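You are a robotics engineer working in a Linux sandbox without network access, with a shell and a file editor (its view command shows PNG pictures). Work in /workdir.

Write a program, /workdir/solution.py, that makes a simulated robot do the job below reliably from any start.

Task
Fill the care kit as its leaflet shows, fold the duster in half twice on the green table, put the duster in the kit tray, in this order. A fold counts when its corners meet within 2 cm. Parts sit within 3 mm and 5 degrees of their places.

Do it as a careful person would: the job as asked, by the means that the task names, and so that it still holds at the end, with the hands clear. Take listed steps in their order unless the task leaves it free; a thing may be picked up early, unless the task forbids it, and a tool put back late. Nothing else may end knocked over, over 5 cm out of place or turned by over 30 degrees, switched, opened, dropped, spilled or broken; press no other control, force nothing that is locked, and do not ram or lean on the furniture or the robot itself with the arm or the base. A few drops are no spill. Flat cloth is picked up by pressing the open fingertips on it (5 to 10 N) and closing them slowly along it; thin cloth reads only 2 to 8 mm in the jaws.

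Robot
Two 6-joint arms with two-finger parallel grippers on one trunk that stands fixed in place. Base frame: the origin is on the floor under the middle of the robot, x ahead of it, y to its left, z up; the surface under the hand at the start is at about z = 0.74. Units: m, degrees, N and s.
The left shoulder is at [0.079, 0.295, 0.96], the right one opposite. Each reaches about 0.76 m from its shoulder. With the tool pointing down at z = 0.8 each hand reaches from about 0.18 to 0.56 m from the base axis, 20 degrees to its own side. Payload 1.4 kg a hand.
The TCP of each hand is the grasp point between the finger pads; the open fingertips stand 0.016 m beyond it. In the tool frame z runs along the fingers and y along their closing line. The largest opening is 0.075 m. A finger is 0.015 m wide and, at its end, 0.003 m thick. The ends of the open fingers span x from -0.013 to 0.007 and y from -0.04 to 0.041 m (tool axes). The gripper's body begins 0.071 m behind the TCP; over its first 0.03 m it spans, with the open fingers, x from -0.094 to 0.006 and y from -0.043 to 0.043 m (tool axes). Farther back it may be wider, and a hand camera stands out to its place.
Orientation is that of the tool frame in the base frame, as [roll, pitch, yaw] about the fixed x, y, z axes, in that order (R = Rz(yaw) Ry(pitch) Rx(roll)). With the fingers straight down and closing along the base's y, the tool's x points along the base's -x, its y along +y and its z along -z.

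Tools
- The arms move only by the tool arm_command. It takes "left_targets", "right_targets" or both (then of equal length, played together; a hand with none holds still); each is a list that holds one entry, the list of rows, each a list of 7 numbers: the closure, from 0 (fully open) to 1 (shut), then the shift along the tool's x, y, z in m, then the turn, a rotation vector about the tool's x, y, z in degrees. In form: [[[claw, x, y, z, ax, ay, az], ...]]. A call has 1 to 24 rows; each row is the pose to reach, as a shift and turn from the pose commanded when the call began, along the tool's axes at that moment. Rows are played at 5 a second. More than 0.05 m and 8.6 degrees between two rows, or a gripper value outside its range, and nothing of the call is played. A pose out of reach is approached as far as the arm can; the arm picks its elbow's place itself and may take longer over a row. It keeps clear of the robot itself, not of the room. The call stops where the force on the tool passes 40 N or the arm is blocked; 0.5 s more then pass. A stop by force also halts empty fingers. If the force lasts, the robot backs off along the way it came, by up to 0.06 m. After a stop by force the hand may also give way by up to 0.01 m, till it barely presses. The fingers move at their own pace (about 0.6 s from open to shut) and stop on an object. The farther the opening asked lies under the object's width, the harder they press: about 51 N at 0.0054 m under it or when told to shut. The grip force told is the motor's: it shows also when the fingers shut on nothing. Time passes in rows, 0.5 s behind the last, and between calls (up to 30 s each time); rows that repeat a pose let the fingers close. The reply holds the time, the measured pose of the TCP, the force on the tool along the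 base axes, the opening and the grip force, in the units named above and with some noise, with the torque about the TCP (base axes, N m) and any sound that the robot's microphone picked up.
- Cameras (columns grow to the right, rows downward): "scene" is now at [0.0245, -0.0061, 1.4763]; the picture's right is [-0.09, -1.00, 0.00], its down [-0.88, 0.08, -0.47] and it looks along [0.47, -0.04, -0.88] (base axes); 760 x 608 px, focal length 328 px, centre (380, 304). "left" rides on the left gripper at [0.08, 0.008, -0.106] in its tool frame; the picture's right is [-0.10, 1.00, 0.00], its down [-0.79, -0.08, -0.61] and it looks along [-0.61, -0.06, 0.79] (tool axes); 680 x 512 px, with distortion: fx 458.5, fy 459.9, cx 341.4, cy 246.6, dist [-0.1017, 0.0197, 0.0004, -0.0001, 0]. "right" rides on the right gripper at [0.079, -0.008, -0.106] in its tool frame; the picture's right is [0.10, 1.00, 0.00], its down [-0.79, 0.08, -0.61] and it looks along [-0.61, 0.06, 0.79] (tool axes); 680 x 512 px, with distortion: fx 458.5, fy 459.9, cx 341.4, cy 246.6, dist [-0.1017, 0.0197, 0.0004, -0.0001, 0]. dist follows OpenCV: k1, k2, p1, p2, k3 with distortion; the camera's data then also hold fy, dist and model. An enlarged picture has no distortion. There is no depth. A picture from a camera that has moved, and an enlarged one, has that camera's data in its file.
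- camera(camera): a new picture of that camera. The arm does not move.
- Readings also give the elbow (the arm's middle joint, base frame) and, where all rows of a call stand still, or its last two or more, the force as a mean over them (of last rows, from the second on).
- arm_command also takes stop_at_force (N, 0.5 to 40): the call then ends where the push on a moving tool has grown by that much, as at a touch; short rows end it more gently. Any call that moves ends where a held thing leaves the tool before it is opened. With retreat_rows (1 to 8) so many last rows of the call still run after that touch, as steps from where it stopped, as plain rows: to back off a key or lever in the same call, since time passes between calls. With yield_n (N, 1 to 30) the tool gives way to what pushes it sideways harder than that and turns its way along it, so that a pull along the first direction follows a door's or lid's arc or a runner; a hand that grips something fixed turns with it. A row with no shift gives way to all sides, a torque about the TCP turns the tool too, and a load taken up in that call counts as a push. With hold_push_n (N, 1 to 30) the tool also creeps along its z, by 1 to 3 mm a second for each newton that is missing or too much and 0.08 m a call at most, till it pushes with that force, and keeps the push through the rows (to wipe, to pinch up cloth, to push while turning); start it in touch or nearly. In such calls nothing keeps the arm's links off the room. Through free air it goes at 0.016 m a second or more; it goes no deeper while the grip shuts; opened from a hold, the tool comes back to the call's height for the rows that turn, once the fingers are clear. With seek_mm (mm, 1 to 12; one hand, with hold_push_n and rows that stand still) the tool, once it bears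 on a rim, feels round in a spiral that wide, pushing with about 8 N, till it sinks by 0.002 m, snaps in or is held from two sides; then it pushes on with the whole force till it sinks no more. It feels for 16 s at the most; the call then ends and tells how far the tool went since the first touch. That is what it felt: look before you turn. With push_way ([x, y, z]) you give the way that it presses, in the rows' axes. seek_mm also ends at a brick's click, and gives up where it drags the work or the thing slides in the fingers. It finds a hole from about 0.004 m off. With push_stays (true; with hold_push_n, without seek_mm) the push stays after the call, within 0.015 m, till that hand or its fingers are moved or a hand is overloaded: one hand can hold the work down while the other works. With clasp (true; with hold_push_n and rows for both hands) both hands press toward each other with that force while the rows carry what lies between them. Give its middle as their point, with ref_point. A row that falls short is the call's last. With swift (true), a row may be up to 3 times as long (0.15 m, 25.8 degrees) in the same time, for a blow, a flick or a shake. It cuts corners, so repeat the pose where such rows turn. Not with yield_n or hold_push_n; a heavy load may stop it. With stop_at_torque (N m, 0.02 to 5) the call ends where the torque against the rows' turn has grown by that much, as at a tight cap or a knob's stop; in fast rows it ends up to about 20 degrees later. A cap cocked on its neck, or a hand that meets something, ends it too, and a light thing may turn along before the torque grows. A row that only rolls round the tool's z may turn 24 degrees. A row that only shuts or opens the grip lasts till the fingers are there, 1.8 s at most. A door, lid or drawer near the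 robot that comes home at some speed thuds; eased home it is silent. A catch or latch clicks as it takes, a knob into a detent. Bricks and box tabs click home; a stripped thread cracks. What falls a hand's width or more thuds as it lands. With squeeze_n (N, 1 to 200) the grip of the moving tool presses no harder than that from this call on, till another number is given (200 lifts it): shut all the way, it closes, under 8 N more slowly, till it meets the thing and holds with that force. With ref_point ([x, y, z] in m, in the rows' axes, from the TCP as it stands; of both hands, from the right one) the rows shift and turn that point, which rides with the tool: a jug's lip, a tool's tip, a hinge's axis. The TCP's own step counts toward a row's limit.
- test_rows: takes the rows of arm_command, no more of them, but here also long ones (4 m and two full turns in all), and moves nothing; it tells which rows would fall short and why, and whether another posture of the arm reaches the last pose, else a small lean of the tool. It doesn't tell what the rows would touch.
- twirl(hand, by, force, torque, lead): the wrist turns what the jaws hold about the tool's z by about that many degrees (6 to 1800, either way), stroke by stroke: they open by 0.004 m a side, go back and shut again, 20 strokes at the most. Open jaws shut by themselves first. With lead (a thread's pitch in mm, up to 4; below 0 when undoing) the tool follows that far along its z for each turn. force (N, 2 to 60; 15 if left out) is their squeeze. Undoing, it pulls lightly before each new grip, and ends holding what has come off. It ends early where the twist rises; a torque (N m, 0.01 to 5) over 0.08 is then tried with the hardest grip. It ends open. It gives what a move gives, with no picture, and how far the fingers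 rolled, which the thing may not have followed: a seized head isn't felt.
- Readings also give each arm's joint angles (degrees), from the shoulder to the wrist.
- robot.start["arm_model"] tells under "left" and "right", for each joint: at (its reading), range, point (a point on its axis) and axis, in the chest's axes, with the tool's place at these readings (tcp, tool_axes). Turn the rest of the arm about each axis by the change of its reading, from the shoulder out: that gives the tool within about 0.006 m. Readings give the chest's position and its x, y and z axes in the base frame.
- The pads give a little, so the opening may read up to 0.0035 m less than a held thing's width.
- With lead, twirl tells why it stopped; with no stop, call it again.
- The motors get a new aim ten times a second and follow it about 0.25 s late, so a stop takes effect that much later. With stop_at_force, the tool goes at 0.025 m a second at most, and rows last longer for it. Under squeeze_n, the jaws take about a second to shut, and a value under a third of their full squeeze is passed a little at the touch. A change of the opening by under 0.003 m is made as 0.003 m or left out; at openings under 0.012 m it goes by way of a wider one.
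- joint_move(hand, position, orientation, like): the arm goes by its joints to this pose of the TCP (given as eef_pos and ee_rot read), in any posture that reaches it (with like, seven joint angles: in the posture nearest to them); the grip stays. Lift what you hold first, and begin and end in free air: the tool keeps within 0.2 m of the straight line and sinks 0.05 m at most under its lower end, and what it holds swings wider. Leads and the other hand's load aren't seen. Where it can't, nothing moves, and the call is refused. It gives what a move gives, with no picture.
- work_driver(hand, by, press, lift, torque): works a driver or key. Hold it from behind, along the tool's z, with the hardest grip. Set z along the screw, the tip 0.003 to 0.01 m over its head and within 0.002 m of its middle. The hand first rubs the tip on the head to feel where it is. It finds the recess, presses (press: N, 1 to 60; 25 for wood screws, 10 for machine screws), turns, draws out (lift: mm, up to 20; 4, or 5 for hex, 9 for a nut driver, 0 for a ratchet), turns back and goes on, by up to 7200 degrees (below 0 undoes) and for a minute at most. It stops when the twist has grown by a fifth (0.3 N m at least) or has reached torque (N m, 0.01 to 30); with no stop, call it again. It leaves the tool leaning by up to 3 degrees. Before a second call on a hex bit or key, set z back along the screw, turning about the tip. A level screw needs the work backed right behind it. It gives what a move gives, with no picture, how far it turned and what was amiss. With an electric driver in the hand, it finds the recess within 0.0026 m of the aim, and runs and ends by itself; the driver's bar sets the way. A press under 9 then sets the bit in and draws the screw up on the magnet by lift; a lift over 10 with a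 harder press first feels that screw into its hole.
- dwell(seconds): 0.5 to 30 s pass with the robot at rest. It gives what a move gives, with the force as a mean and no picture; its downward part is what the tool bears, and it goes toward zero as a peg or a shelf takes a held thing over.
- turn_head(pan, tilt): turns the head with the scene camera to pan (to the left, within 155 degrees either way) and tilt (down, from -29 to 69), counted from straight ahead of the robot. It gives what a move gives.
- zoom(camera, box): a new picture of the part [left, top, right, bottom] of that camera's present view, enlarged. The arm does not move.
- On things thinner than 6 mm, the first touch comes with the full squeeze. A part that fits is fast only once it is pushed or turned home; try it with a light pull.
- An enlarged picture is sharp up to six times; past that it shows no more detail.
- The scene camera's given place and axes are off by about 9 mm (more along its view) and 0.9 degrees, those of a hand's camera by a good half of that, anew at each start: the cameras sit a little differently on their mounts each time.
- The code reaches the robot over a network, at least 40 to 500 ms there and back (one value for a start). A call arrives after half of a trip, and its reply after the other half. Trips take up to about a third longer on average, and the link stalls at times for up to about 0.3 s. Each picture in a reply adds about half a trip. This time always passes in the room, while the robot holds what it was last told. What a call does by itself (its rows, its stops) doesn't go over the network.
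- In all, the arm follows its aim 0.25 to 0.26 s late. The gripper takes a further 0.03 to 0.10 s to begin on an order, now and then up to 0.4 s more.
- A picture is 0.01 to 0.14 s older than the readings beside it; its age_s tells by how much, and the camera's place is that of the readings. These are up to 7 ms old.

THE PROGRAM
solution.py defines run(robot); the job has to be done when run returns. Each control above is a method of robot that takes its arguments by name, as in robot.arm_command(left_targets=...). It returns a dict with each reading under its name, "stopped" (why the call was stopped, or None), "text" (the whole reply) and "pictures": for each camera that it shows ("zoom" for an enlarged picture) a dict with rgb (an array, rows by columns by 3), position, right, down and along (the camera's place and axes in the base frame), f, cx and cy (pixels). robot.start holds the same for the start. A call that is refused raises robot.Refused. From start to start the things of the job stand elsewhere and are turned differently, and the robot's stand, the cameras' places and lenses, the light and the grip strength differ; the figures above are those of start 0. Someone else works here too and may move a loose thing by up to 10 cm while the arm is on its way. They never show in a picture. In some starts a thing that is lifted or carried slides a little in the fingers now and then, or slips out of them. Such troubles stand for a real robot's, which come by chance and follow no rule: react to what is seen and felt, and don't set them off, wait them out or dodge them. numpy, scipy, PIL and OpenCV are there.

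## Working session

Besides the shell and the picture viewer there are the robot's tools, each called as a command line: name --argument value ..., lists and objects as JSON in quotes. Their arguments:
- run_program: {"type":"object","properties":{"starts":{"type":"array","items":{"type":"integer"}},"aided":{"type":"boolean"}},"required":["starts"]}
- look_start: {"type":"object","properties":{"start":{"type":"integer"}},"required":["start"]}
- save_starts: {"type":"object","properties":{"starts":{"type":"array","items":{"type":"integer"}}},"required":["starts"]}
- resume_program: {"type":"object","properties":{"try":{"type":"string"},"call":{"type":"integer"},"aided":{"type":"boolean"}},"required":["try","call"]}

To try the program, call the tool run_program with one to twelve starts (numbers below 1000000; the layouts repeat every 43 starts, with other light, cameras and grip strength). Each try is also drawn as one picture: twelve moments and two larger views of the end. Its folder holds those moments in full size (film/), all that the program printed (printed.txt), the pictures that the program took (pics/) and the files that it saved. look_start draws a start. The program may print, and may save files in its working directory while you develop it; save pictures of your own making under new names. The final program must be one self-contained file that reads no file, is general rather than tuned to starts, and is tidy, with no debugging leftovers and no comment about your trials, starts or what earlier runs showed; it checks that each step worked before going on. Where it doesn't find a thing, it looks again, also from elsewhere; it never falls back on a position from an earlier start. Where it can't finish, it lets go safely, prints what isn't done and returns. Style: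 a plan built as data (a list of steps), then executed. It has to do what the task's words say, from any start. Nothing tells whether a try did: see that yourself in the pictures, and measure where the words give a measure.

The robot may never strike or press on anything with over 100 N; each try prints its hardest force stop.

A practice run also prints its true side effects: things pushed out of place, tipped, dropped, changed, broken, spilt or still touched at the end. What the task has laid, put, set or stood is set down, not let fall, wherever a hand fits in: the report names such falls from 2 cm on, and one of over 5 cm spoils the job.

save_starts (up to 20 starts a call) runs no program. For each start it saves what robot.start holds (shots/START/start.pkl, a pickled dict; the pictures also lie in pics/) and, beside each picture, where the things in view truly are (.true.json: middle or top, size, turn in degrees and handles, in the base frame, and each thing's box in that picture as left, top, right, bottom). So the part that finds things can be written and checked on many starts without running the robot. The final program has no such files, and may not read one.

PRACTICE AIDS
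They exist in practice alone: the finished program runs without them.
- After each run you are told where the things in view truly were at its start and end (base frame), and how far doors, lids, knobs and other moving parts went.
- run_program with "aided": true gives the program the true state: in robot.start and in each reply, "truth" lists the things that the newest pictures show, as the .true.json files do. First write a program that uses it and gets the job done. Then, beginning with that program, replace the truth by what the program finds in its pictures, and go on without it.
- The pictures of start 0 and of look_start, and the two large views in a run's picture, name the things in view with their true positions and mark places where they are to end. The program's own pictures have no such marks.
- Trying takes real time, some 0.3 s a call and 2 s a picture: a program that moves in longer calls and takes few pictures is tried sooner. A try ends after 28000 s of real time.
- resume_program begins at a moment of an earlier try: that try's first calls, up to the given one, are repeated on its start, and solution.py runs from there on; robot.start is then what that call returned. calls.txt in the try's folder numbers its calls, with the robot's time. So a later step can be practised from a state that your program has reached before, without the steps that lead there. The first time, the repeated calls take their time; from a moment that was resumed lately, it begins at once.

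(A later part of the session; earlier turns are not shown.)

```bash
cd /workdir && cat dev/xd.py dev/xe.py dev/xf.py dev/xg.py dev/xj.py
```

```text
TIP=np.array([.005,0,.016])
def dirv(b): return about_z(b)[:,0]
def spread(C): return mm(max(norm(p-q) for p in C for q in C))
def ends(rim,M,u,band=.022):
    d=rim[0]-M; near=abs(d@np.cross(UP,u))<band; t=d@u
    return t[near&(t<0)].max(),t[near&(t>0)].min()
def tip_pose(at,heading,lean,way=UP,tilt=0):
    return placing(TIP,at,turned(np.cross(UP,way)*np.radians(tilt))@attitude(heading,lean))
CAM=box_points((.068,-.028,-.137),(.108,.028,-.097),.02); BODY=box_points((-.094,-.066,-.101),(.006,.066,-.071),.02)
def room(c,a,p):
    pts=p.outward(np.vstack([CAM,BODY])); return min(a.leeway(p),np.maximum(pts[:,0]-.165,pts[:,2]-.84).min()+.006,pts[:,2].min()-.74)
def fit(c,ats,heads,lean,way=UP,tilt=0,leans=range(-6,37,6),tilts=(0,-12,12,-24,24,-36)):
    best=None
    for cost,l,t in sorted((abs(l-lean)+1.5*abs(t),l,tilt+t) for l in leans for t in tilts if abs(tilt+t)<=40):
        P={a:tip_pose(ats[a],heads[a],l,way,t) for a in ats}; m=min(room(c,a,p) for a,p in P.items())
        if best is None or m>best[0]: best=m,P,(l,t,round(m*1e3))
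        if m>.012: break
    return best[1],best[2]
def pinch(c,poses,w=.037,force=6,shut=0,rows=None):
    c.grip(list(poses),w)
    for arm,p in poses.items(): c.travel(arm,p.shifted(-p.axes[:,2]*.04),height=.84)
    low={a:p.shifted(UP*.009) for a,p in poses.items()}
    c.move({a:[p] for a,p in low.items()},step=.01); c.settle(low)
    way=np.mean([a.reading.axes.T@-UP for a in poses],0).tolist()
    c.grip(list(poses),w,6,hold_push_n=force,push_way=way); A=[mm(a.pose.outward(TIP)-p.outward(TIP)) for a,p in poses.items()]
    c.grip(list(poses),shut,rows or int((w-shut)/.0033),hold_push_n=force,push_way=way,limp=True)
    c.grip(list(poses),shut,2,limp=True)
    print(' pressed',A,'shut',[mm(a.pose.outward(TIP)-p.outward(TIP)) for a,p in poses.items()],'w',[a.width for a in poses])
def follow(c,W,**k):
    return c.move({a:[P[a] for P in W] for a in W[0]},limp=True,**k)
def let_go(c,arms,way,w=.014):
    c.grip(arms,w,3,limp=True)
    c.move({a:[a.drawn_in(a.pose.shifted(-a.pose.axes[:,2]*d+way*e)) for d,e in((.012,.003),(.05,.006))] for a in arms},step=.008)
def clear(c,arms):
    if len(arms)>1:
        d=unit(flat(c.left.pose.at-c.right.pose.at))
        c.move({a:[a.drawn_in(a.pose.shifted(UP*.03+d*a.side*.03+[0,.05*a.side,0]))] for a in arms})
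    for a in sorted(arms,key=lambda a:a.pose.at[0]): c.park(a)
def plan1(c,C,phi=20,inset=.035,tilt=0,z=.008,drag=.02):
    mid={c.left:(C[0]+C[3])/2,c.right:(C[1]+C[2])/2}; ey=unit(flat(mid[c.left]-mid[c.right])); M=at_height(C.mean(0),TABLE_Z)
    at={a:at_height(mid[a]-a.side*ey*inset,TABLE_Z) for a in c.arms}; half=norm(at[c.left]-at[c.right])/2
    far=max(c.arms,key=lambda a:a.leeway(tip_pose(at[a],bearing(ey*a.side),0))+.02*a.side); a0=bearing(ey*far.side); phi*=far.side
    way=dirv(phi-90); S=np.array([max(.41,c.table[0]-.308+.155),.11 if far is c.left else max(0,c.table[1]+.04),TABLE_Z])
    end=S+way*.08+UP*z; top=end-way*(.17+drag)+UP*(.175-z)
    track=[(M,a0,0),(M+UP*.03,a0,0)]+[((M+UP*.175)*(1-k)+top*k,a0+(phi-a0)*j,0) for k,j in((.3,0),(.6,.33),(.85,.66),(1,1))]+[((top+end-way*drag)/2,phi,tilt/2),(end-way*drag+UP*drag*.3,phi,tilt),(end,phi,tilt)]
    W=[];I=[];lean=6
    for i,(m,h,t) in enumerate(track):
        P,info=fit(c,{a:m+dirv(h)*half*(1 if a is far else -1) for a in c.arms},{a:h for a in c.arms},lean,dirv(h-90),t,**({'tilts':(0,)} if i<2 else {})); W.append(P); I.append(info); lean=info[0]
    print('far',far.name,I); return W,way
def fold1(c,**k):
    C=cloth(c,'start'); W,way=plan1(c,C,**k)
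    pinch(c,W[0]); follow(c,W[1:6],step=.02); print(' up',[a.width for a in c.arms],c.stopped); cloth(c,'f1 up')
    follow(c,W[6:],step=.012); cloth(c,'f1 laid'); let_go(c,c.arms,way); clear(c,c.arms)
    C=cloth(c,'fold1'); F=np.array([way,np.cross(UP,way)]); print('GAPS',mm(F@(C[0]-C[3])),mm(F@(C[1]-C[2]))); return C,way
def strip_frame(c,way):
    c.survey_duster(); K=duster_corners(c.rim); K=K[np.argsort(K@way)]; op,cl=K[:2].mean(0),K[2:].mean(0)
    M=at_height((op+cl)/2,TABLE_Z); u=unit(flat(cl-op)); t0,t1=ends(c.rim,M,u)
    print('strip',mm([t0,t1,norm(K[0]-K[1]),norm(K[2]-K[3])]),'skew',round(bearing(u)-bearing(way))); return M,u,t0,t1
def fold2(c,C,way,w=.037,force=6,lean=30,io=.03,ic=.025,tilt=0,z=.01,drag=.02,sign=1,ex=.42,ey=0.,release=True,held=None,L=.17,**k):
    M,u,t0,t1=held or strip_frame(c,way); n=np.cross(UP,u); print(' truth mid off',mm([((C[0]+C[1])/2-M)@n,((C[2]+C[3])/2-M)@n]))
    at={c.right:M+u*(t1-ic),c.left:M+u*(t0+io)}; half=norm(at[c.left]-at[c.right])/2; M=(at[c.left]+at[c.right])/2; a0=bearing(u)
    way=np.array([sign,0,0.]); end=np.array([max(ex,c.table[0]-.308+.11)+.08*sign,ey,TABLE_Z+z]); top=end-way*(L+drag)+UP*(.175-z)
    track=[(M,a0,0),(M+UP*.03,a0,0)]+[((M+UP*.175)*(1-q)+top*q,a0+(-90-a0)*j,0) for q,j in((.3,0),(1,1))]+[((top+end-way*drag)/2,-90,tilt/2),(end-way*drag+UP*drag*.3,-90,tilt),(end,-90,tilt)]
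    W=[];I=[]
    for i,(m,h,t) in enumerate(track):
        P,info=fit(c,{a:m-dirv(h)*half*a.side for a in c.arms},{c.left:h,c.right:h+180},lean,dirv(h+90)*sign,t,leans=(lean,),**({'tilts':(0,)} if i<2 else {})); W.append(P); I.append(info[1:])
    print(' plan',I); held or pinch2(c,W[0],w,force,**k); D=cloth(c,'pinched')
    print(' gath',mm([[abs((D[i]-C[i])@n) for i in(0,1)],[abs((D[i]-C[i])@n) for i in(3,2)]]))
    follow(c,W[1:4],step=.02); print(' up',[a.width for a in c.arms],c.stopped,(cloth(c,'f2 up')[:,2]*1e3-740).round())
    follow(c,W[4:],step=.012); C=cloth(c,'f2 laid'); print(' laid SPREAD',spread(C),mm((C-C.mean(0))[:,:2]))
    if release:
        let_go(c,c.arms,way,.018); clear(c,c.arms); C=cloth(c,'fold2',end-way*.08,.18); print('SPREAD',spread(C),mm((C-C.mean(0))[:,:2]))
    return C,way
def facing1(c,inset=.03,tilt=0,z=.008,drag=.02,lean=12,sign=1,pull=0,x=.41):
    C=cloth(c,'start'); mid={c.left:(C[0]+C[3])/2,c.right:(C[1]+C[2])/2}; ey=unit(flat(mid[c.left]-mid[c.right])); M=at_height(C.mean(0),TABLE_Z)
    half=norm(mid[c.left]-mid[c.right])/2-inset; a0=bearing(-ey); way=np.array([sign,0,0.])
    end=np.array([c.table[0]-.308+min(x,.19)+.08*sign,max(0,c.table[1]+.045),TABLE_Z+z]); top=end-way*(.17+drag)+UP*(.175-z)
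    track=[(M,a0,0),(M+UP*.03,a0,0)]+[((M+UP*.175)*(1-k)+top*k,a0+(-90-a0)*j,t) for k,j,t in((.3,0,0),(1,1,12))]+[((top+end-way*.02)/2-UP*drag*.2,-90,tilt*.6),(end-way*.02+UP*.006,-90,tilt),(end,-90,tilt)]
    W=[];I=[]
    for i,(m,h,t) in enumerate(track):
        P,info=fit(c,{a:m-dirv(h)*(half+pull*(i>1))*a.side for a in c.arms},{c.left:h,c.right:h+180},lean,dirv(h+90)*sign,t,leans=(lean,),**({'tilts':(0,)} if i<2 else {})); W.append(P); I.append(info[1:])
    print(' plan',I); pinch(c,W[0]); follow(c,W[1:4],step=.02); C=cloth(c,'f1 up'); print(' hang',mm(C[0]-C[3]),mm(C[1]-C[2]))
    follow(c,W[4:],step=.012); C=cloth(c,'f1 laid'); print(' laid',mm(C[0]-C[3])[:2],mm(C[1]-C[2])[:2]); let_go(c,c.arms,way); clear(c,c.arms)
    C=cloth(c,'fold1'); print('GAPS',mm(C[0]-C[3])[:2],mm(C[1]-C[2])[:2]); return C,way
def truth_cloth(c,at):
    m=c.head.project(at); T=c.robot.zoom(camera='scene',box=[int(v) for v in np.r_[m-(120,96),m+(120,96)]])['truth']; t=[t for t in T if t['name']=='duster'][0]
    return to_map(c,t['own_corners'])

def spin(c,C,mode,force=3,w=.075,r=.10,rows=18):
    c.survey_duster(); K=duster_corners(c.rim); M=at_height(K.mean(0),TABLE_Z); h=bearing(K[3]+K[2]-K[0]-K[1]); turn=90-h
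    if mode=='one':
        a=c.right; c.grip([a],w); P={a:fit(c,{a:M},{a:h},6,tilts=(0,))[0][a]}
        path=lambda k:{a:P[a].turned_about(M,about_z(turn*k))}
    else:
        c.grip(c.arms,w); u=dirv(h+90)
        path=lambda k:{a:tip_pose(M+dirv(h+90+turn*k)*r*a.side,(h-90*a.side)*(1-k)+(-20 if a is c.left else 75)*k,20) for a in c.arms}; P=path(0)
    for a,p in P.items(): c.travel(a,p.shifted(UP*.03),height=.84)
    c.move({a:[p.shifted(UP*.006)] for a,p in P.items()},step=.01); pw=np.mean([a.reading.axes.T@-UP for a in P],0).tolist()
    c.grip(list(P),w,7,hold_push_n=force,push_way=pw); dz={a:(a.pose.outward(TIP)-P[a].outward(TIP))[2] for a in P}
    c.play({a:[(a.aim(path(k)[a].shifted(UP*dz[a])),w) for k in np.linspace(0,1,rows+1)[1:]] for a in P},hold_push_n=force,push_way=pw)
    print(' spun',c.stopped,mm(list(dz.values())),[mm(a.pose.outward(TIP)-path(1)[a].outward(TIP)) for a in P]); cloth(c,'spun')
    c.move({a:[a.pose.shifted(UP*.04)] for a in P},step=.01); clear(c,list(P))
    C=cloth(c,'turned'); print('GAPS',mm(C[0]-C[3])[:2],mm(C[1]-C[2])[:2],'angle',round(bearing(C[1]+C[2]-C[0]-C[3])),'len',mm(norm(C[1]-C[0]))); return C,np.array([0,-1.,0])
def rect(c):
    c.survey_duster(); K=duster_corners(c.rim)
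    if norm(K[0]-K[1])<norm(K[1]-K[2]): K=np.roll(K,1,0)
    return at_height(K.mean(0),TABLE_Z),unit(flat(K[1]+K[2]-K[0]-K[3])),K
def spin1(c,way,force,w=.075):
    a=c.right
    for k in range(3):
        M,u,K=rect(c); n=np.cross(UP,u); way=n*np.sign(n@way); turn=(-90-bearing(way)+180)%360-180
        if abs(turn)<7: break
        goal=np.array([c.table[0]-.308+.185,max(-.02,c.table[1]-.02) if k else M[1],TABLE_Z]); h=bearing(-way)
        c.grip([a],w); P=fit(c,{a:M},{a:h},12,tilts=(0,),leans=(12,18,24))[0][a]; path=lambda k:P.turned_about(M,about_z(turn*k)).shifted((goal-M)*k)
        c.travel(a,P.shifted(UP*.03),height=.84); c.move({a:[P.shifted(UP*.006)]},step=.01); pw=(a.reading.axes.T@-UP).tolist()
        c.grip([a],w,7,hold_push_n=force,push_way=pw); dz=(a.pose.outward(TIP)-P.outward(TIP))[2]; rows=int(min(24,max(6,abs(turn)/3.8,norm(goal-M)/.005)))
        c.play({a:[(a.aim(path(k).shifted(UP*dz)),w) for k in np.linspace(0,1,rows+1)[1:]]},hold_push_n=force,push_way=pw)
        c.move({a:[a.pose.shifted(UP*.04)]},step=.01); clear(c,[a]); way=about_z(turn)@way
        C=cloth(c,'turned'); F=np.array([unit(C[0]-C[1]),np.cross(UP,unit(C[0]-C[1]))]); print(' spin',force,'gaps',mm(F@(C[0]-C[3])),mm(F@(C[1]-C[2])),'angle',round(bearing(C[1]+C[2]-C[0]-C[3])),'len',mm(norm(C[1]-C[0])))
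    return C,way
def unpinch(c,arms,force=4):
    way=np.mean([a.reading.axes.T@-UP for a in arms],0).tolist()
    c.grip(arms,.008,1); c.grip(arms,.008,4,hold_push_n=force,push_way=way); c.grip(arms,.075,12,hold_push_n=force,push_way=way)
    c.move({a:[a.pose.shifted(UP*.025)] for a in arms},step=.01)
def repinch(c,poses,w,force,rows=None):
    c.grip(list(poses),w); low={a:p.shifted(UP*.009) for a,p in poses.items()}
    c.move({a:[p.shifted(UP*.012),p] for a,p in low.items()},step=.01); c.settle(low,tries=2)
    way=np.mean([a.reading.axes.T@-UP for a in poses],0).tolist()
    c.grip(list(poses),w,6,hold_push_n=force,push_way=way)
    c.grip(list(poses),0,rows or int(w/.0033),hold_push_n=force,push_way=way); c.grip(list(poses),0,2)

def spin2(c,offset=-15,r=.10,force=3,stretch=.002,rows=22):
    M,u,K=rect(c); u=u*np.sign(-u[1]); h=bearing(u); G=np.array([c.table[0]-.308+.185,max(0.,c.table[1]-.04),TABLE_Z])
    def at(k): return {a:M+(G-M)*np.clip(2*k-1,0,1)-a.side*dirv(h*(1-k)+offset)*(r+stretch*k) for a in c.arms}
    def path(k):
        P={}
        for a,p in at(k).items():
            head=.45*a.heading_to(p)-.55*90*a.side
            P[a]=next((q for q in (tip_pose(p,head,l) for l in range(22,50)) if a.reaches(q,.02)),tip_pose(p,head,50))
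        return P
    P=path(0); c.grip(c.arms,0)
    print(' spinplan',[[(round(room(c,a,p)*1e3),round(np.degrees(np.arccos(-p.axes[2,2])))) for a,p in path(k).items()] for k in(0,.5,1)])
    for a,p in P.items(): c.travel(a,p.shifted(UP*.03),height=.84)
    c.move({a:[p.shifted(UP*.006)] for a,p in P.items()},step=.01); pw=np.mean([a.reading.axes.T@-UP for a in P],0).tolist()
    c.grip(list(P),0,7,hold_push_n=force,push_way=pw); dz={a:(a.pose.outward(TIP)-P[a].outward(TIP))[2] for a in P}
    W=[path(k) for k in np.linspace(0,1,rows+1)[1:]]; W+=W[-1:]*2
    c.play({a:[(a.aim(w[a].shifted(UP*dz[a])),0) for w in W] for a in P},limp=True,hold_push_n=force,push_way=pw)
    print(' spun',c.stopped,mm(list(dz.values())),[mm(a.pose.outward(TIP)-W[-1][a].outward(TIP)) for a in P])
    c.move({a:[a.pose.shifted(UP*.04)] for a in P},step=.01); clear(c,list(P))
    C=cloth(c,'turned'); print('GAPS',mm(C[0]-C[3])[:2],mm(C[1]-C[2])[:2],'angle',round(bearing(C[1]+C[2]-C[0]-C[3])),'len',mm(norm(C[1]-C[0]))); return C,np.array([0,-1.,0])
def report(c,tag,at,w=.2):
    C=cloth(c,tag,at,w); print(' ',tag,'SPREAD',spread(C),mm((C-C.mean(0))[:,:2]),'w',c.right.width); return C
def carry(c,mode,regrip):
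    a=c.right; tray=np.array([c.table[0]-.146,c.table[1]-.266,.745]); way=np.array([-1.,0,0]); here=a.pose.outward(TIP)
    let_go(c,[c.left],way,.018); c.move({c.left:[c.left.pose.shifted([0,.05,.03])]}); c.park(c.left); C=report(c,'left off',here+[.06,.05,0])
    if regrip:
        P=a.pose; c.grip([a],.025,3,limp=True)
        if regrip>1: c.move({a:[P.shifted(-P.axes[:,2]*d+way*e) for d,e in((.012,.003),(.06,.006))]},step=.008,limp=True)
        c.call('dwell',seconds=1); report(c,'open',here+[.06,.05,0]); c.from_hand(a)
        if regrip>1: c.grip([a],.035); c.move({a:[P.shifted(-P.axes[:,2]*d+way*e) for d,e in((.012,.012),(-.002,.008))]},step=.008)
        c.grip([a],0,6,limp=True); c.grip([a],0,2,limp=True); C=report(c,'regrip',here+[.06,.05,0])
    here=a.pose.outward(TIP); reach=C.mean(0)-here; L=norm(flat(reach)); print(' reach',mm(reach))
    d=dirv(bearing(reach)); end=tray+[.075,.075,0]-reach*[1,1,0]; end[2]=.745+.012
    if mode=='H':
        g=dirv(30); W=[tip_pose(at_height(here+g*.02,.80),95,25,-g,25),tip_pose(at_height(here+g*L*.5,.88),105,12,-g,20),tip_pose(at_height(here+g*L*.8,.74+L+.025),115,0,-g,20)]
        print(' room',[round(a.leeway(p)*1e3) for p in W]); c.move({a:W},step=.015,limp=True); report(c,'hang',here,.28)
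        R=about_z(-90); end=tray+R@(end-tray); g=R@g; corner=tray+[.075,-.075,0]; top=at_height(corner,.77+L+.01); now=a.pose.outward(TIP)
        W=[tip_pose(at_height(now,top[2]),115,0,-dirv(30),20),tip_pose(at_height((now+top)/2-[.04,0,0],top[2]),70,0,-dirv(-15),20),tip_pose(top,30,0,-g,25)]
        print(' room',[round(a.leeway(p)*1e3) for p in W]); c.move({a:W},step=.012,limp=True); c.call('dwell',seconds=1); report(c,'over',tray,.28)
        d=unit(flat(corner-end)); W=[tip_pose(at_height(top,.745+L+.002),30,0,-g,25),tip_pose(at_height(end+d*L*.55,.745+L*.55),25,5,-g,25),tip_pose(end+d*.025+UP*.012,10,15,-g,28),tip_pose(end,5,20,-g,28)]
    elif mode=='L':
        W=[tip_pose(at_height(here+[.01,-.02,0],.79),90,30,way,20),tip_pose(at_height(tray+[.0,.10,0],.80),75,30,way,15),tip_pose(at_height(tray+[.02,-.03,0],.79),70,30,way,15),tip_pose(end+[.035,0,.012],85,25,way,25),tip_pose(end,90,25,way,25)]
    else:
        W=[tip_pose(at_height(here+[.02,-.01,0],.82),90,25,way,15),tip_pose(at_height(tray+[.03,.12,0],.85),90,20,way,15),tip_pose(at_height(tray+[.04,.02,0],.84),90,20,way,15),tip_pose(end+[.03,.015,.015],90,25,way,25),tip_pose(end,90,25,way,25)]
    print(' room',[round(a.leeway(p)*1e3) for p in W]); c.move({a:W},step=.01,limp=True); report(c,'laid',tray)
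    c.grip([a],.02,3,limp=True); c.move({a:[a.pose.shifted(-a.pose.axes[:,2]*k) for k in(.012,.06)]},step=.008,limp=True); c.park(a); C=report(c,'END',tray); print(' intray',mm(C.mean(0)-tray))
< truncated lines 177-267 >
...',spread(C),mm((C-C.mean(0))[:,:2]))
    unscoop(c,R,u,Lf); clear(c,c.arms); C=cloth(c,'fold2',end-way*.08,.14); print('SPREAD',spread(C),mm((C-C.mean(0))[:,:2])); return C
def unscoop(c,a,u,other=None,w=.014):
    cl=a.pose.axes[:,1]*np.sign(a.pose.axes[2,1]); P=a.pose.shifted(cl*w*.35)
    c.play({a:[(a.aim(a.pose.toward(P,k)),w*k) for k in(.33,.66,1,1)]},limp=True)
    c.move({a:[P.shifted(-u*d+UP*e) for d,e in((.02,.004),(.04,.012),(.05,.04))]},step=.006,limp=True)
    if other: let_go(c,[other],np.array([-1.,0,0]),.016)
def carry3(c,frac=.5,theta=42,stroke=.028,force=11,depth=.022,H=.13):
    a=c.right; c.survey_duster(); K=duster_corners(c.rim); e=unit(flat(K[2]-K[1])); u=np.cross(UP,e); h=bearing(u)
    E=at_height(K[1]+(K[2]-K[1])*frac,TABLE_Z); t0,t1=ends(c.rim,E+u*.08,u); E=E+u*(.08+t0); mid=at_height(K.mean(0),TABLE_Z); C=cloth(c,'before',mid,.14)
    got=arch(c,{a:tip_pose(E+u*.02,h,20)},{a:(.075,.075-stroke)},force); D=cloth(c,'arched4',mid,.14); print(' gath4',mm((D-C)@e))
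    E=got[a]-u*.02; P=scoop(c,a,E,u,theta,depth=depth); report(c,'scooped4',mid,.14)
    tray=np.array([c.table[0]-.146,c.table[1]-.266,.745]); here=P.outward(CLAMP); Y=np.array([0,1.,0]); end=tray+[(frac-.5)*.16,-.08+depth,.012]; A=scoop_axes(Y,theta)
    def pose(p):
        return next((q for q in (placing(CLAMP,p,turned([0,-np.radians(t),0])@A) for t in range(0,45,3)) if a.reaches(q,.012)),placing(CLAMP,p,A))
    over=at_height(end+Y*.15,.745+H+.03)
    W=[pose(p) for p in (at_height(here+Y*.03,.80),at_height(here+Y*.07,over[2]),over,at_height(end+Y*.13,.745+.135),at_height(end+Y*.07,.745+.075),end+Y*.012+UP*.004,end)]
    print(' room',[round(a.leeway(p)*1e3) for p in W]); c.move({a:W[:3]},step=.012,limp=True); report(c,'hang',tray+Y*.05,.2); c.move({a:W[3:]},step=.008,limp=True); report(c,'laid',tray,.16)
    unscoop(c,a,Y); c.park(a); C=report(c,'END',tray,.16); print(' intray',mm(C.mean(0)-tray))
def scoop(c,a,E,u,theta=52,w=.03,reach=.02,floor=TABLE_Z,gap=.0,peek=True,rise=.004):
    c.grip([a],w); th=np.radians(theta)
    P=placing(CLAMP,at_height(E+u*(reach+w/2*np.cos(th)),floor+gap+(w/2+.0035)*np.sin(th)),scoop_axes(u*-a.side,theta*-a.side)); out=P.shifted(-u*(reach+.012))
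    if norm(a.pose.at-P.at)>.12: c.travel(a,out.shifted(UP*.035),height=.84)
    c.move({a:[out.shifted(UP*.035),out.shifted(UP*.003)]},step=.02); c.settle({a:out},tries=2)
    c.move({a:[P,P]},step=.006); print(' in',mm(a.pose.at-P.at),c.stopped); peek and c.from_hand(a,(130,60,550,376))
    Q=P.shifted(UP*rise); c.play({a:[(a.aim(P.toward(Q,min(1,2*k))),w*(1-k)) for k in np.linspace(0,1,8)[1:]]+[(a.aim(Q),0)]*2},limp=True); print(' scooped',a.width,mm(a.pose.at-Q.at)); return a.pose
def rise_off(c,a,u): c.move({a:[a.pose.shifted(UP*.012),a.pose.shifted(UP*.05-u*.02)]},step=.008,limp=True)
def fold4(c,theta=52,stroke=.024,tilt=20,force=12,reach=.02,z=.008,drag=.06,L=.165,lean=16,w0=.075,ia=.022,ic=.028,left='scoop',pull=.01,off=0.,top_z=.175,w=.03,dzr=.01,rl=.012):
    C=cloth(c,'turned'); M,u,t0,t1=strip_frame(c,np.array([0,1.,0])); n=np.cross(UP,u); R,Lf=c.right,c.left; h=bearing(u); M=M-n*off
    got=arch(c,{R:tip_pose(M+u*(t0+ia),h,lean)},{R:(w0,w0-stroke)},force); rise_off(c,R,u)
    D=cloth(c,'arched'); print(' gath',mm([[abs((D[i]-C[i])@n) for i in(0,1)],[abs((D[i]-C[i])@n) for i in(3,2)]]))
    P=scoop(c,R,got[R]-u*ia,u,theta,w,reach)
    if left=='pinch': arch(c,{Lf:tip_pose(M+u*(t1-ic),h+180,lean)},{Lf:(.037,0)},force)
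    else: PL=scoop(c,Lf,M+u*t1,-u,theta,.04,rl)
    D=cloth(c,'scooped',M,.18)
    tips={R:P.outward(CLAMP),Lf:Lf.pose.outward(TIP) if left=='pinch' else PL.outward(CLAMP)}; half=norm(flat(tips[R]-tips[Lf]))/2; M=at_height((tips[R]+tips[Lf])/2,TABLE_Z); print(' half',mm(half))
    way=np.array([-1.,0,0]); end=np.array([max(.30,c.table[0]-.308+.04),M[1],TABLE_Z+z]); top=end-way*(L+drag)+UP*(top_z-z)
    track=[(M+UP*.03,h,0),((M+UP*top_z)*.7+top*.3,h,tilt*.5),(top,90,tilt*.7),((top+end-way*.02)/2-UP*drag*.2,90,tilt*.8),(end-way*.02+UP*.006,90,tilt),(end,90,tilt)]
    W=[];I=[]
    for i,(m,hh,t) in enumerate(track):
        d=dirv(hh)*(half+pull*(1 if i else .5)); up=UP*(dzr if i<4 else .003); th=theta if i<4 else 42
        for t in np.arange(t,50,3):
            T=turned(np.cross(UP,dirv(hh+90))*np.radians(t))
            Q={R:placing(CLAMP,m-d+up,T@scoop_axes(unit(d),th)),Lf:placing(TIP,m+d,T@attitude(hh+180,lean)) if left=='pinch' else placing(CLAMP,m+d+up,T@scoop_axes(unit(d),-th))}
            if min(a.leeway(p) for a,p in Q.items())>.012: break
        W.append(Q); I.append((round(t),[round(room(c,a,p)*1e3) for a,p in Q.items()]))
    print(' plan',I)
    follow(c,W[:2],step=.02); c.call('dwell',seconds=.5); cloth(c,'f2 up',M+UP*.08,.18); follow(c,W[2:3],step=.02); follow(c,W[3:4],step=.012); cloth(c,'f2 half',M,.18)
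    follow(c,W[4:],step=.012); C=cloth(c,'f2 laid',end-way*.08,.16); print(' laid SPREAD',spread(C),mm((C-C.mean(0))[:,:2]))
    unscoop(c,R,u,Lf if left=='pinch' else None); left=='pinch' or unscoop(c,Lf,-u)
    clear(c,c.arms); C=cloth(c,'fold2',end-way*.08,.14); print('SPREAD',spread(C),mm((C-C.mean(0))[:,:2])); return C
def stage1(robot):
    s=layout(robot); c=setup(robot); facing1(c,tilt=30,sign=-1,inset=.025,lean=16,pull=.004,drag=.04,x=.175); spin3(c); return c,[0,8,30,26,20,28].index(s)
Y=np.array([0,1.,0]); XX=np.array([1.,0,0])
def edge_axes(d,theta,cam):
    """tool pointing along the level direction d, theta from the vertical, jaws over each other, camera toward cam."""
    z=d*np.sin(np.radians(theta))-UP*np.cos(np.radians(theta)); x=np.cross(UP,d); x=x*np.sign(x@cam); return np.stack([x,np.cross(z,x),z],1)
def s_track(Lh=.303,over=.0):
    up=[(.0,.03,0),(.02,.08,.45),(.04,.15,1),(.03,.24,1),(0,Lh+.015,1)]
    down=[(.03,Lh-.008,1),(.11,Lh-.10,1),(.185+over,Lh-.198,.9),(.13,.095,.7),(.09,.075,.5),(.05,.045,.3),(.03,.025,.1),(.02,.016,0)]
    return up,down
def scoop_in(c,a,E,u,A,theta,w,reach,slide=np.zeros(3),rise=.004,floor=TABLE_Z,peek=True,ride=.002):
    c.grip([a],w); th=np.radians(theta); d=unit(flat(A[:,2]))
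    P=placing(CLAMP,at_height(E+u*reach+d*w/2*np.cos(th),floor+(w/2+.0035)*np.sin(th)),A); out=P.shifted(-u*(reach+.012))
    if norm(a.pose.at-P.at)>.12: c.travel(a,out.shifted(UP*.035),height=.84)
    c.move({a:[out.shifted(UP*.045),out.shifted(UP*.003)]},step=.02); c.settle({a:out},tries=2)
    c.move({a:[P,P]},step=.006); print(' in',mm(a.pose.at-P.at),c.stopped); peek and c.from_hand(a,(130,60,550,376))
    if norm(slide)>0: P=P.shifted(slide+UP*ride); c.move({a:[P,P]},step=.005); print(' slid',mm(a.pose.at-P.at)); peek and c.from_hand(a,(130,60,550,376))
    Q=P.shifted(UP*rise); c.play({a:[(a.aim(P.toward(Q,min(1,2*k))),w*(1-k)) for k in np.linspace(0,1,8)[1:]]+[(a.aim(Q),0)]*2},limp=True); print(' scooped',a.width,mm(a.pose.at-Q.at)); return a.pose
def s_poses(c,mode,tau,theta,m,half,share,u=Y):
    P={}; s=-1 if mode=='F' else 1
    for a in c.arms:
        A=edge_axes(about_z(tau*a.side)@(-u*a.side),theta,XX if mode=='D' else -XX)
        H=attitude(-80*a.side,66) if mode=='D' else turned(Y*s*np.radians(80))@A
        opts=[placing(CLAMP,m+u*a.side*half,Pose(m,A).toward(Pose(m,H),k).axes) for k in np.arange(share,-.31,-.05)]
        P[a]=next((p for p in opts if room(c,a,p)>.012),max(opts,key=lambda p:room(c,a,p)))
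    return P
def fold5(c,mode='N',tau=0,theta=52,stroke=.022,force=12,reach=.02,w=.03,rl=.012,slide=.022,ie=.047,il=.025,pull=.008,over=0.,ride=.002,ia=.022):
    s=-1 if mode=='F' else 1; held,free=((1,2),(0,3))[::s]
    C=cloth(c,'turned'); R,Lf=c.right,c.left; c.survey_duster(); K=duster_corners(c.rim); K=K[np.argsort(K[:,0]*s)]; near=K[:2][np.argsort(K[:2,1])]; n=unit(flat(K[2:].mean(0)-near.mean(0))); u=np.cross(UP,n)*s; h=bearing(u)
    O,Cl=(at_height(p,TABLE_Z) for p in near); print(' corner err',[mm(O-C[i])[:2] for i in held])
    at=O+n*ie+u*ia; got=arch(c,{R:next(p for p in (tip_pose(at,h-t,l) for t,l in((0,16),(10,20),(15,26),(20,30),(25,34),(30,38))) if R.reaches(p))},{R:(.075,.075-stroke)},force); rise_off(c,R,u)
    D=cloth(c,'arched',O+u*.06,.12); print(' gath',mm([(D[i]-C[i])@n for i in held]))
    A={a:edge_axes(about_z(tau*a.side)@(-u*a.side),theta,XX if mode=='D' else -XX) for a in c.arms}
    P=scoop_in(c,R,got[R]-u*ia,u,A[R],theta,w,reach,-n*slide,ride=ride)
    PL=scoop_in(c,Lf,Cl+n*il,-u,A[Lf],theta,.04,rl)
    D=cloth(c,'scooped',O+u*.07,.12)
    tips={R:P.outward(CLAMP),Lf:PL.outward(CLAMP)}; half=norm(flat(tips[R]-tips[Lf]))/2; M=at_height((tips[R]+tips[Lf])/2,TABLE_Z); print(' half',mm(half),'flap',[mm(D[i]-tips[R]) for i in held])
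    X=.535 if s<0 else .33; poses=lambda x,z,k:s_poses(c,mode,tau,theta,np.array([X+x*s,M[1],TABLE_Z+z]),half+pull,k); mid=np.array([X+.08*s,M[1],TABLE_Z])
    up,down=s_track(over=over); W=[poses(*t) for t in up]; W[0]=s_poses(c,mode,tau,theta,M+UP*.03,half+pull/2,0,u); V=[poses(*t) for t in down]
    print(' plan',[min(round(room(c,a,p)*1e3) for a,p in Q.items()) for Q in W+V])
    follow(c,W,step=.025); c.call('dwell',seconds=.5); cloth(c,'f2 up',mid+UP*.2,.22); print(' w',R.width,Lf.width)
    follow(c,V[:3],step=.015); D=cloth(c,'f2 half',mid+UP*.05,.18)
    follow(c,V[3:6],step=.012); D=cloth(c,'f2 near',mid,.14)
    miss=flat(D[list(free)].mean(0)-(V[-1][R].outward(CLAMP)+D[list(held)].mean(0)-R.pose.outward(CLAMP))); print(' miss',mm(miss)); miss=np.clip(miss,-.04,.04)
    follow(c,[{a:p.shifted(miss) for a,p in Q.items()} for Q in V[6:]],step=.008); C=cloth(c,'f2 laid',mid,.14); print(' laid SPREAD',spread(C),mm((C-C.mean(0))[:,:2]))
    unscoop(c,R,Y); unscoop(c,Lf,-Y)
    clear(c,c.arms); C=cloth(c,'fold2',mid,.14); print('SPREAD',spread(C),mm((C-C.mean(0))[:,:2])); return C
def stage1(robot):
    s=layout(robot); c=cached(robot,s); c.rim=(np.array([[*LAY[s][:2],.74]]),None)
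    facing1(c,tilt=30,sign=-1,inset=.025,lean=16,pull=.004,drag=.04,x=.175); spin3(c); return c,[0,8,30,26,20,28].index(s)
def near_end(c):
    c.survey_duster(); K=duster_corners(c.rim); K=K[np.argsort(K[:,0])]; near=K[:2][np.argsort(K[:2,1])]; far=K[2:][np.argsort(K[2:,1])]
    n=unit(flat(far.mean(0)-near.mean(0))); return at_height(near[0],TABLE_Z),at_height(near[1],TABLE_Z),n,np.cross(UP,n)
def pairs(tag,C): print(' ',tag,'SPREAD',spread(C),'far B-T',mm(C[0]-C[3])[:2],'near B-T',mm(C[1]-C[2])[:2],'near-far',mm((C[1]+C[2]-C[0]-C[3])/2)[:2])
def face_poses(m,u,half,tilt,lean,c):
    h=bearing(u); return {a:tip_pose(m+u*half*a.side,h+90+90*a.side,lean,np.cross(u,UP),tilt) for a in c.arms}
def end_fold(c,mode,w=.075,m=.005,force=12,ia=.018,ic=.022,lean=30,pull=.005,tilt=30):
    R,Lf=c.right,c.left; O,Cl,n,u=near_end(c); C=cloth(c,'turned'); h=bearing(u); d=w/2+.002+m
    got=arch(c,{R:tip_pose(O+n*d+u*ia,h,lean),Lf:tip_pose(Cl+n*d-u*ic,h+180,lean)},{R:(w,0),Lf:(w,0)},force,slow=1)
    c.grip(c.arms,0,2,limp=True); M=at_height((got[R]+got[Lf])/2,TABLE_Z); half=norm(flat(got[R]-got[Lf]))/2+pull
    D=cloth(c,'pinched',M+n*.1,.22); print(' gath',mm((D-C)@n),'w',R.width,Lf.width); c.from_hand(R,(130,60,550,376))
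    P=lambda x,z,t,o=np.zeros(3):face_poses(M+n*x+UP*z+o,u,half,t,lean,c); Lf_=norm(flat(D[[0,3]].mean(0)-got[R]))
    if mode=='flip':
        W=[P(0,.03,0),P(.0,.10,-10),P(.02,.15,0),P(.07,.14,10),P(.11,.09,20)]; print(' room',[min(round(room(c,a,p)*1e3) for a,p in Q.items()) for Q in W])
        follow(c,W,step=.015); D=cloth(c,'over',M+n*.1,.18); pairs('over',D); c.from_hand(R)
        o=flat(D[[0,3]].mean(0)-(M-u*(half+ia-.004)))-n*(m+.004+w/2+.002); print(' aim',mm(o))
        W=[P(-.012,.05,tilt,o),P(0,.022,tilt,o)]; print(' room',[min(round(room(c,a,p)*1e3) for a,p in Q.items()) for Q in W])
        follow(c,W,step=.008); pairs('laid',cloth(c,'laid',M+n*.1,.15)); c.from_hand(R)
        c.grip(c.arms,.03,5,limp=True); pairs('open',cloth(c,'open',M+n*.1,.15)); c.from_hand(R)
        follow(c,[P(.03,.03,tilt*.6,o),P(.07,.045,tilt*.3,o),P(.08,.08,0,o)],step=.008)
    else:
        L=Lf_+.0; x0=.03
        W=[P(0,.03,0),P(.02,.12,0),P(.05,.22,0),P(x0-.02,L+.025,0)]; print(' L',mm(L),'room',[min(round(room(c,a,p)*1e3) for a,p in Q.items()) for Q in W])
        follow(c,W,step=.025); c.call('dwell',seconds=1); D=cloth(c,'hang',M+UP*.15,.22); print(' hang',mm(D[0]-D[3]),mm(D[1]-D[2]))
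        W=[P(x0+.01,L-.008,0),P(x0+.09,L-.09,0),P(x0+.17,L-.19,0),P(x0+.12,.075,-10),P(x0+.07,.05,-10)]
        follow(c,W,step=.012); D=cloth(c,'over',M+n*.1,.18); pairs('over',D)
        o=flat(D[[0,3]].mean(0)-(M-u*(half+ia-.004)))+n*(m+.004+w/2); print(' aim',mm(o))
        follow(c,[P(.01,.025,0,o),P(0,.011,0,o)],step=.008); pairs('laid',cloth(c,'laid',M+n*.1,.15)); c.from_hand(R)
        way=np.mean([a.reading.axes.T@-UP for a in c.arms],0).tolist()
        if mode=='unpinch':
            c.grip(c.arms,.008,1,limp=True); c.grip(c.arms,.008,4,hold_push_n=2,push_way=way,limp=True); c.grip(c.arms,w,int(w/.005),hold_push_n=2,push_way=way,limp=True)
        else: c.grip(c.arms,.075,8,limp=True)
        pairs('open',cloth(c,'open',M+n*.1,.15)); c.move({a:[a.pose.shifted(UP*.04)] for a in c.arms},step=.01)
    clear(c,c.arms); C=cloth(c,'fold2',M+n*.09,.14); pairs('END',C)
def rolled(d,theta,k):
    A=edge_axes(d,theta,XX); z=A[:,2]; down=unit(-UP+z*z[2]); x=np.cos(np.pi*k)*A[:,0]+np.sin(np.pi*k)*down; return np.stack([x,np.cross(z,x),z],1)
def best_rolled(c,a,at,k,theta,taus=(0,-10,10,-20,20,-30,30)):
    opts=[placing(CLAMP,at,rolled(about_z(t*-a.side)@(-Y*a.side),theta,k)) for t in taus]
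    return next((p for p in opts if room(c,a,p)>.012),max(opts,key=lambda p:room(c,a,p)))
def wall_fold(c,w=.075,m=.008,force=12,ia=.04,over=.04):
    R,Lf=c.right,c.left; O,Cl,n,u=near_end(c); C=cloth(c,'turned'); h=bearing(u); d=w/2+.002+m
    got=arch(c,{R:tip_pose(O+n*d+u*ia,h,16)},{R:(w,0)},force,slow=1); c.grip([R],0,2,limp=True)
    D=cloth(c,'pinched',O+n*.1,.22); print(' gath',mm((D-C)@n),'w',R.width)
    wall=c.table[1]-.151; goal=np.array([max(got[R][0],c.table[0]-.257+.07),wall-over+ia,.775]); P=lambda p:tip_pose(p,90,16)
    c.move({R:[P(at_height(got[R],.81)),P(at_height(goal-Y*.02,.81)),P(goal)]},step=.012,limp=True); c.grip([R],.075,8,limp=True); c.move({R:[P(goal+UP*.05)]},step=.012); c.park(R)
    D=cloth(c,'on wall',goal+[.08,.06,0],.22); pairs('wall',D)
    O=D[[1,2]].mean(0); c.grip([R],.03); th=45; A=rolled(Y,th,0); G=placing(CLAMP,np.array([O[0]+.02,wall-.002,.768]),A); G=best_rolled(c,R,np.array([O[0]+.02,wall-.004,.769]),0,th); out=G.shifted(-Y*.045-UP*.006)
    print(' room',round(room(c,R,G)*1e3)); c.travel(R,out.shifted(UP*.04),height=.85); c.move({R:[out]},step=.01); c.from_hand(R); c.move({R:[G.shifted(-UP*.006-Y*.012),G]},step=.006); c.from_hand(R)
    c.grip([R],0,8,limp=True); c.grip([R],0,2,limp=True); D=cloth(c,'gripped',goal+[.08,.06,0],.22); print(' w',R.width,'flap',mm(D[1]-G.outward(CLAMP)),mm(D[2]-G.outward(CLAMP))); c.from_hand(R)
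```

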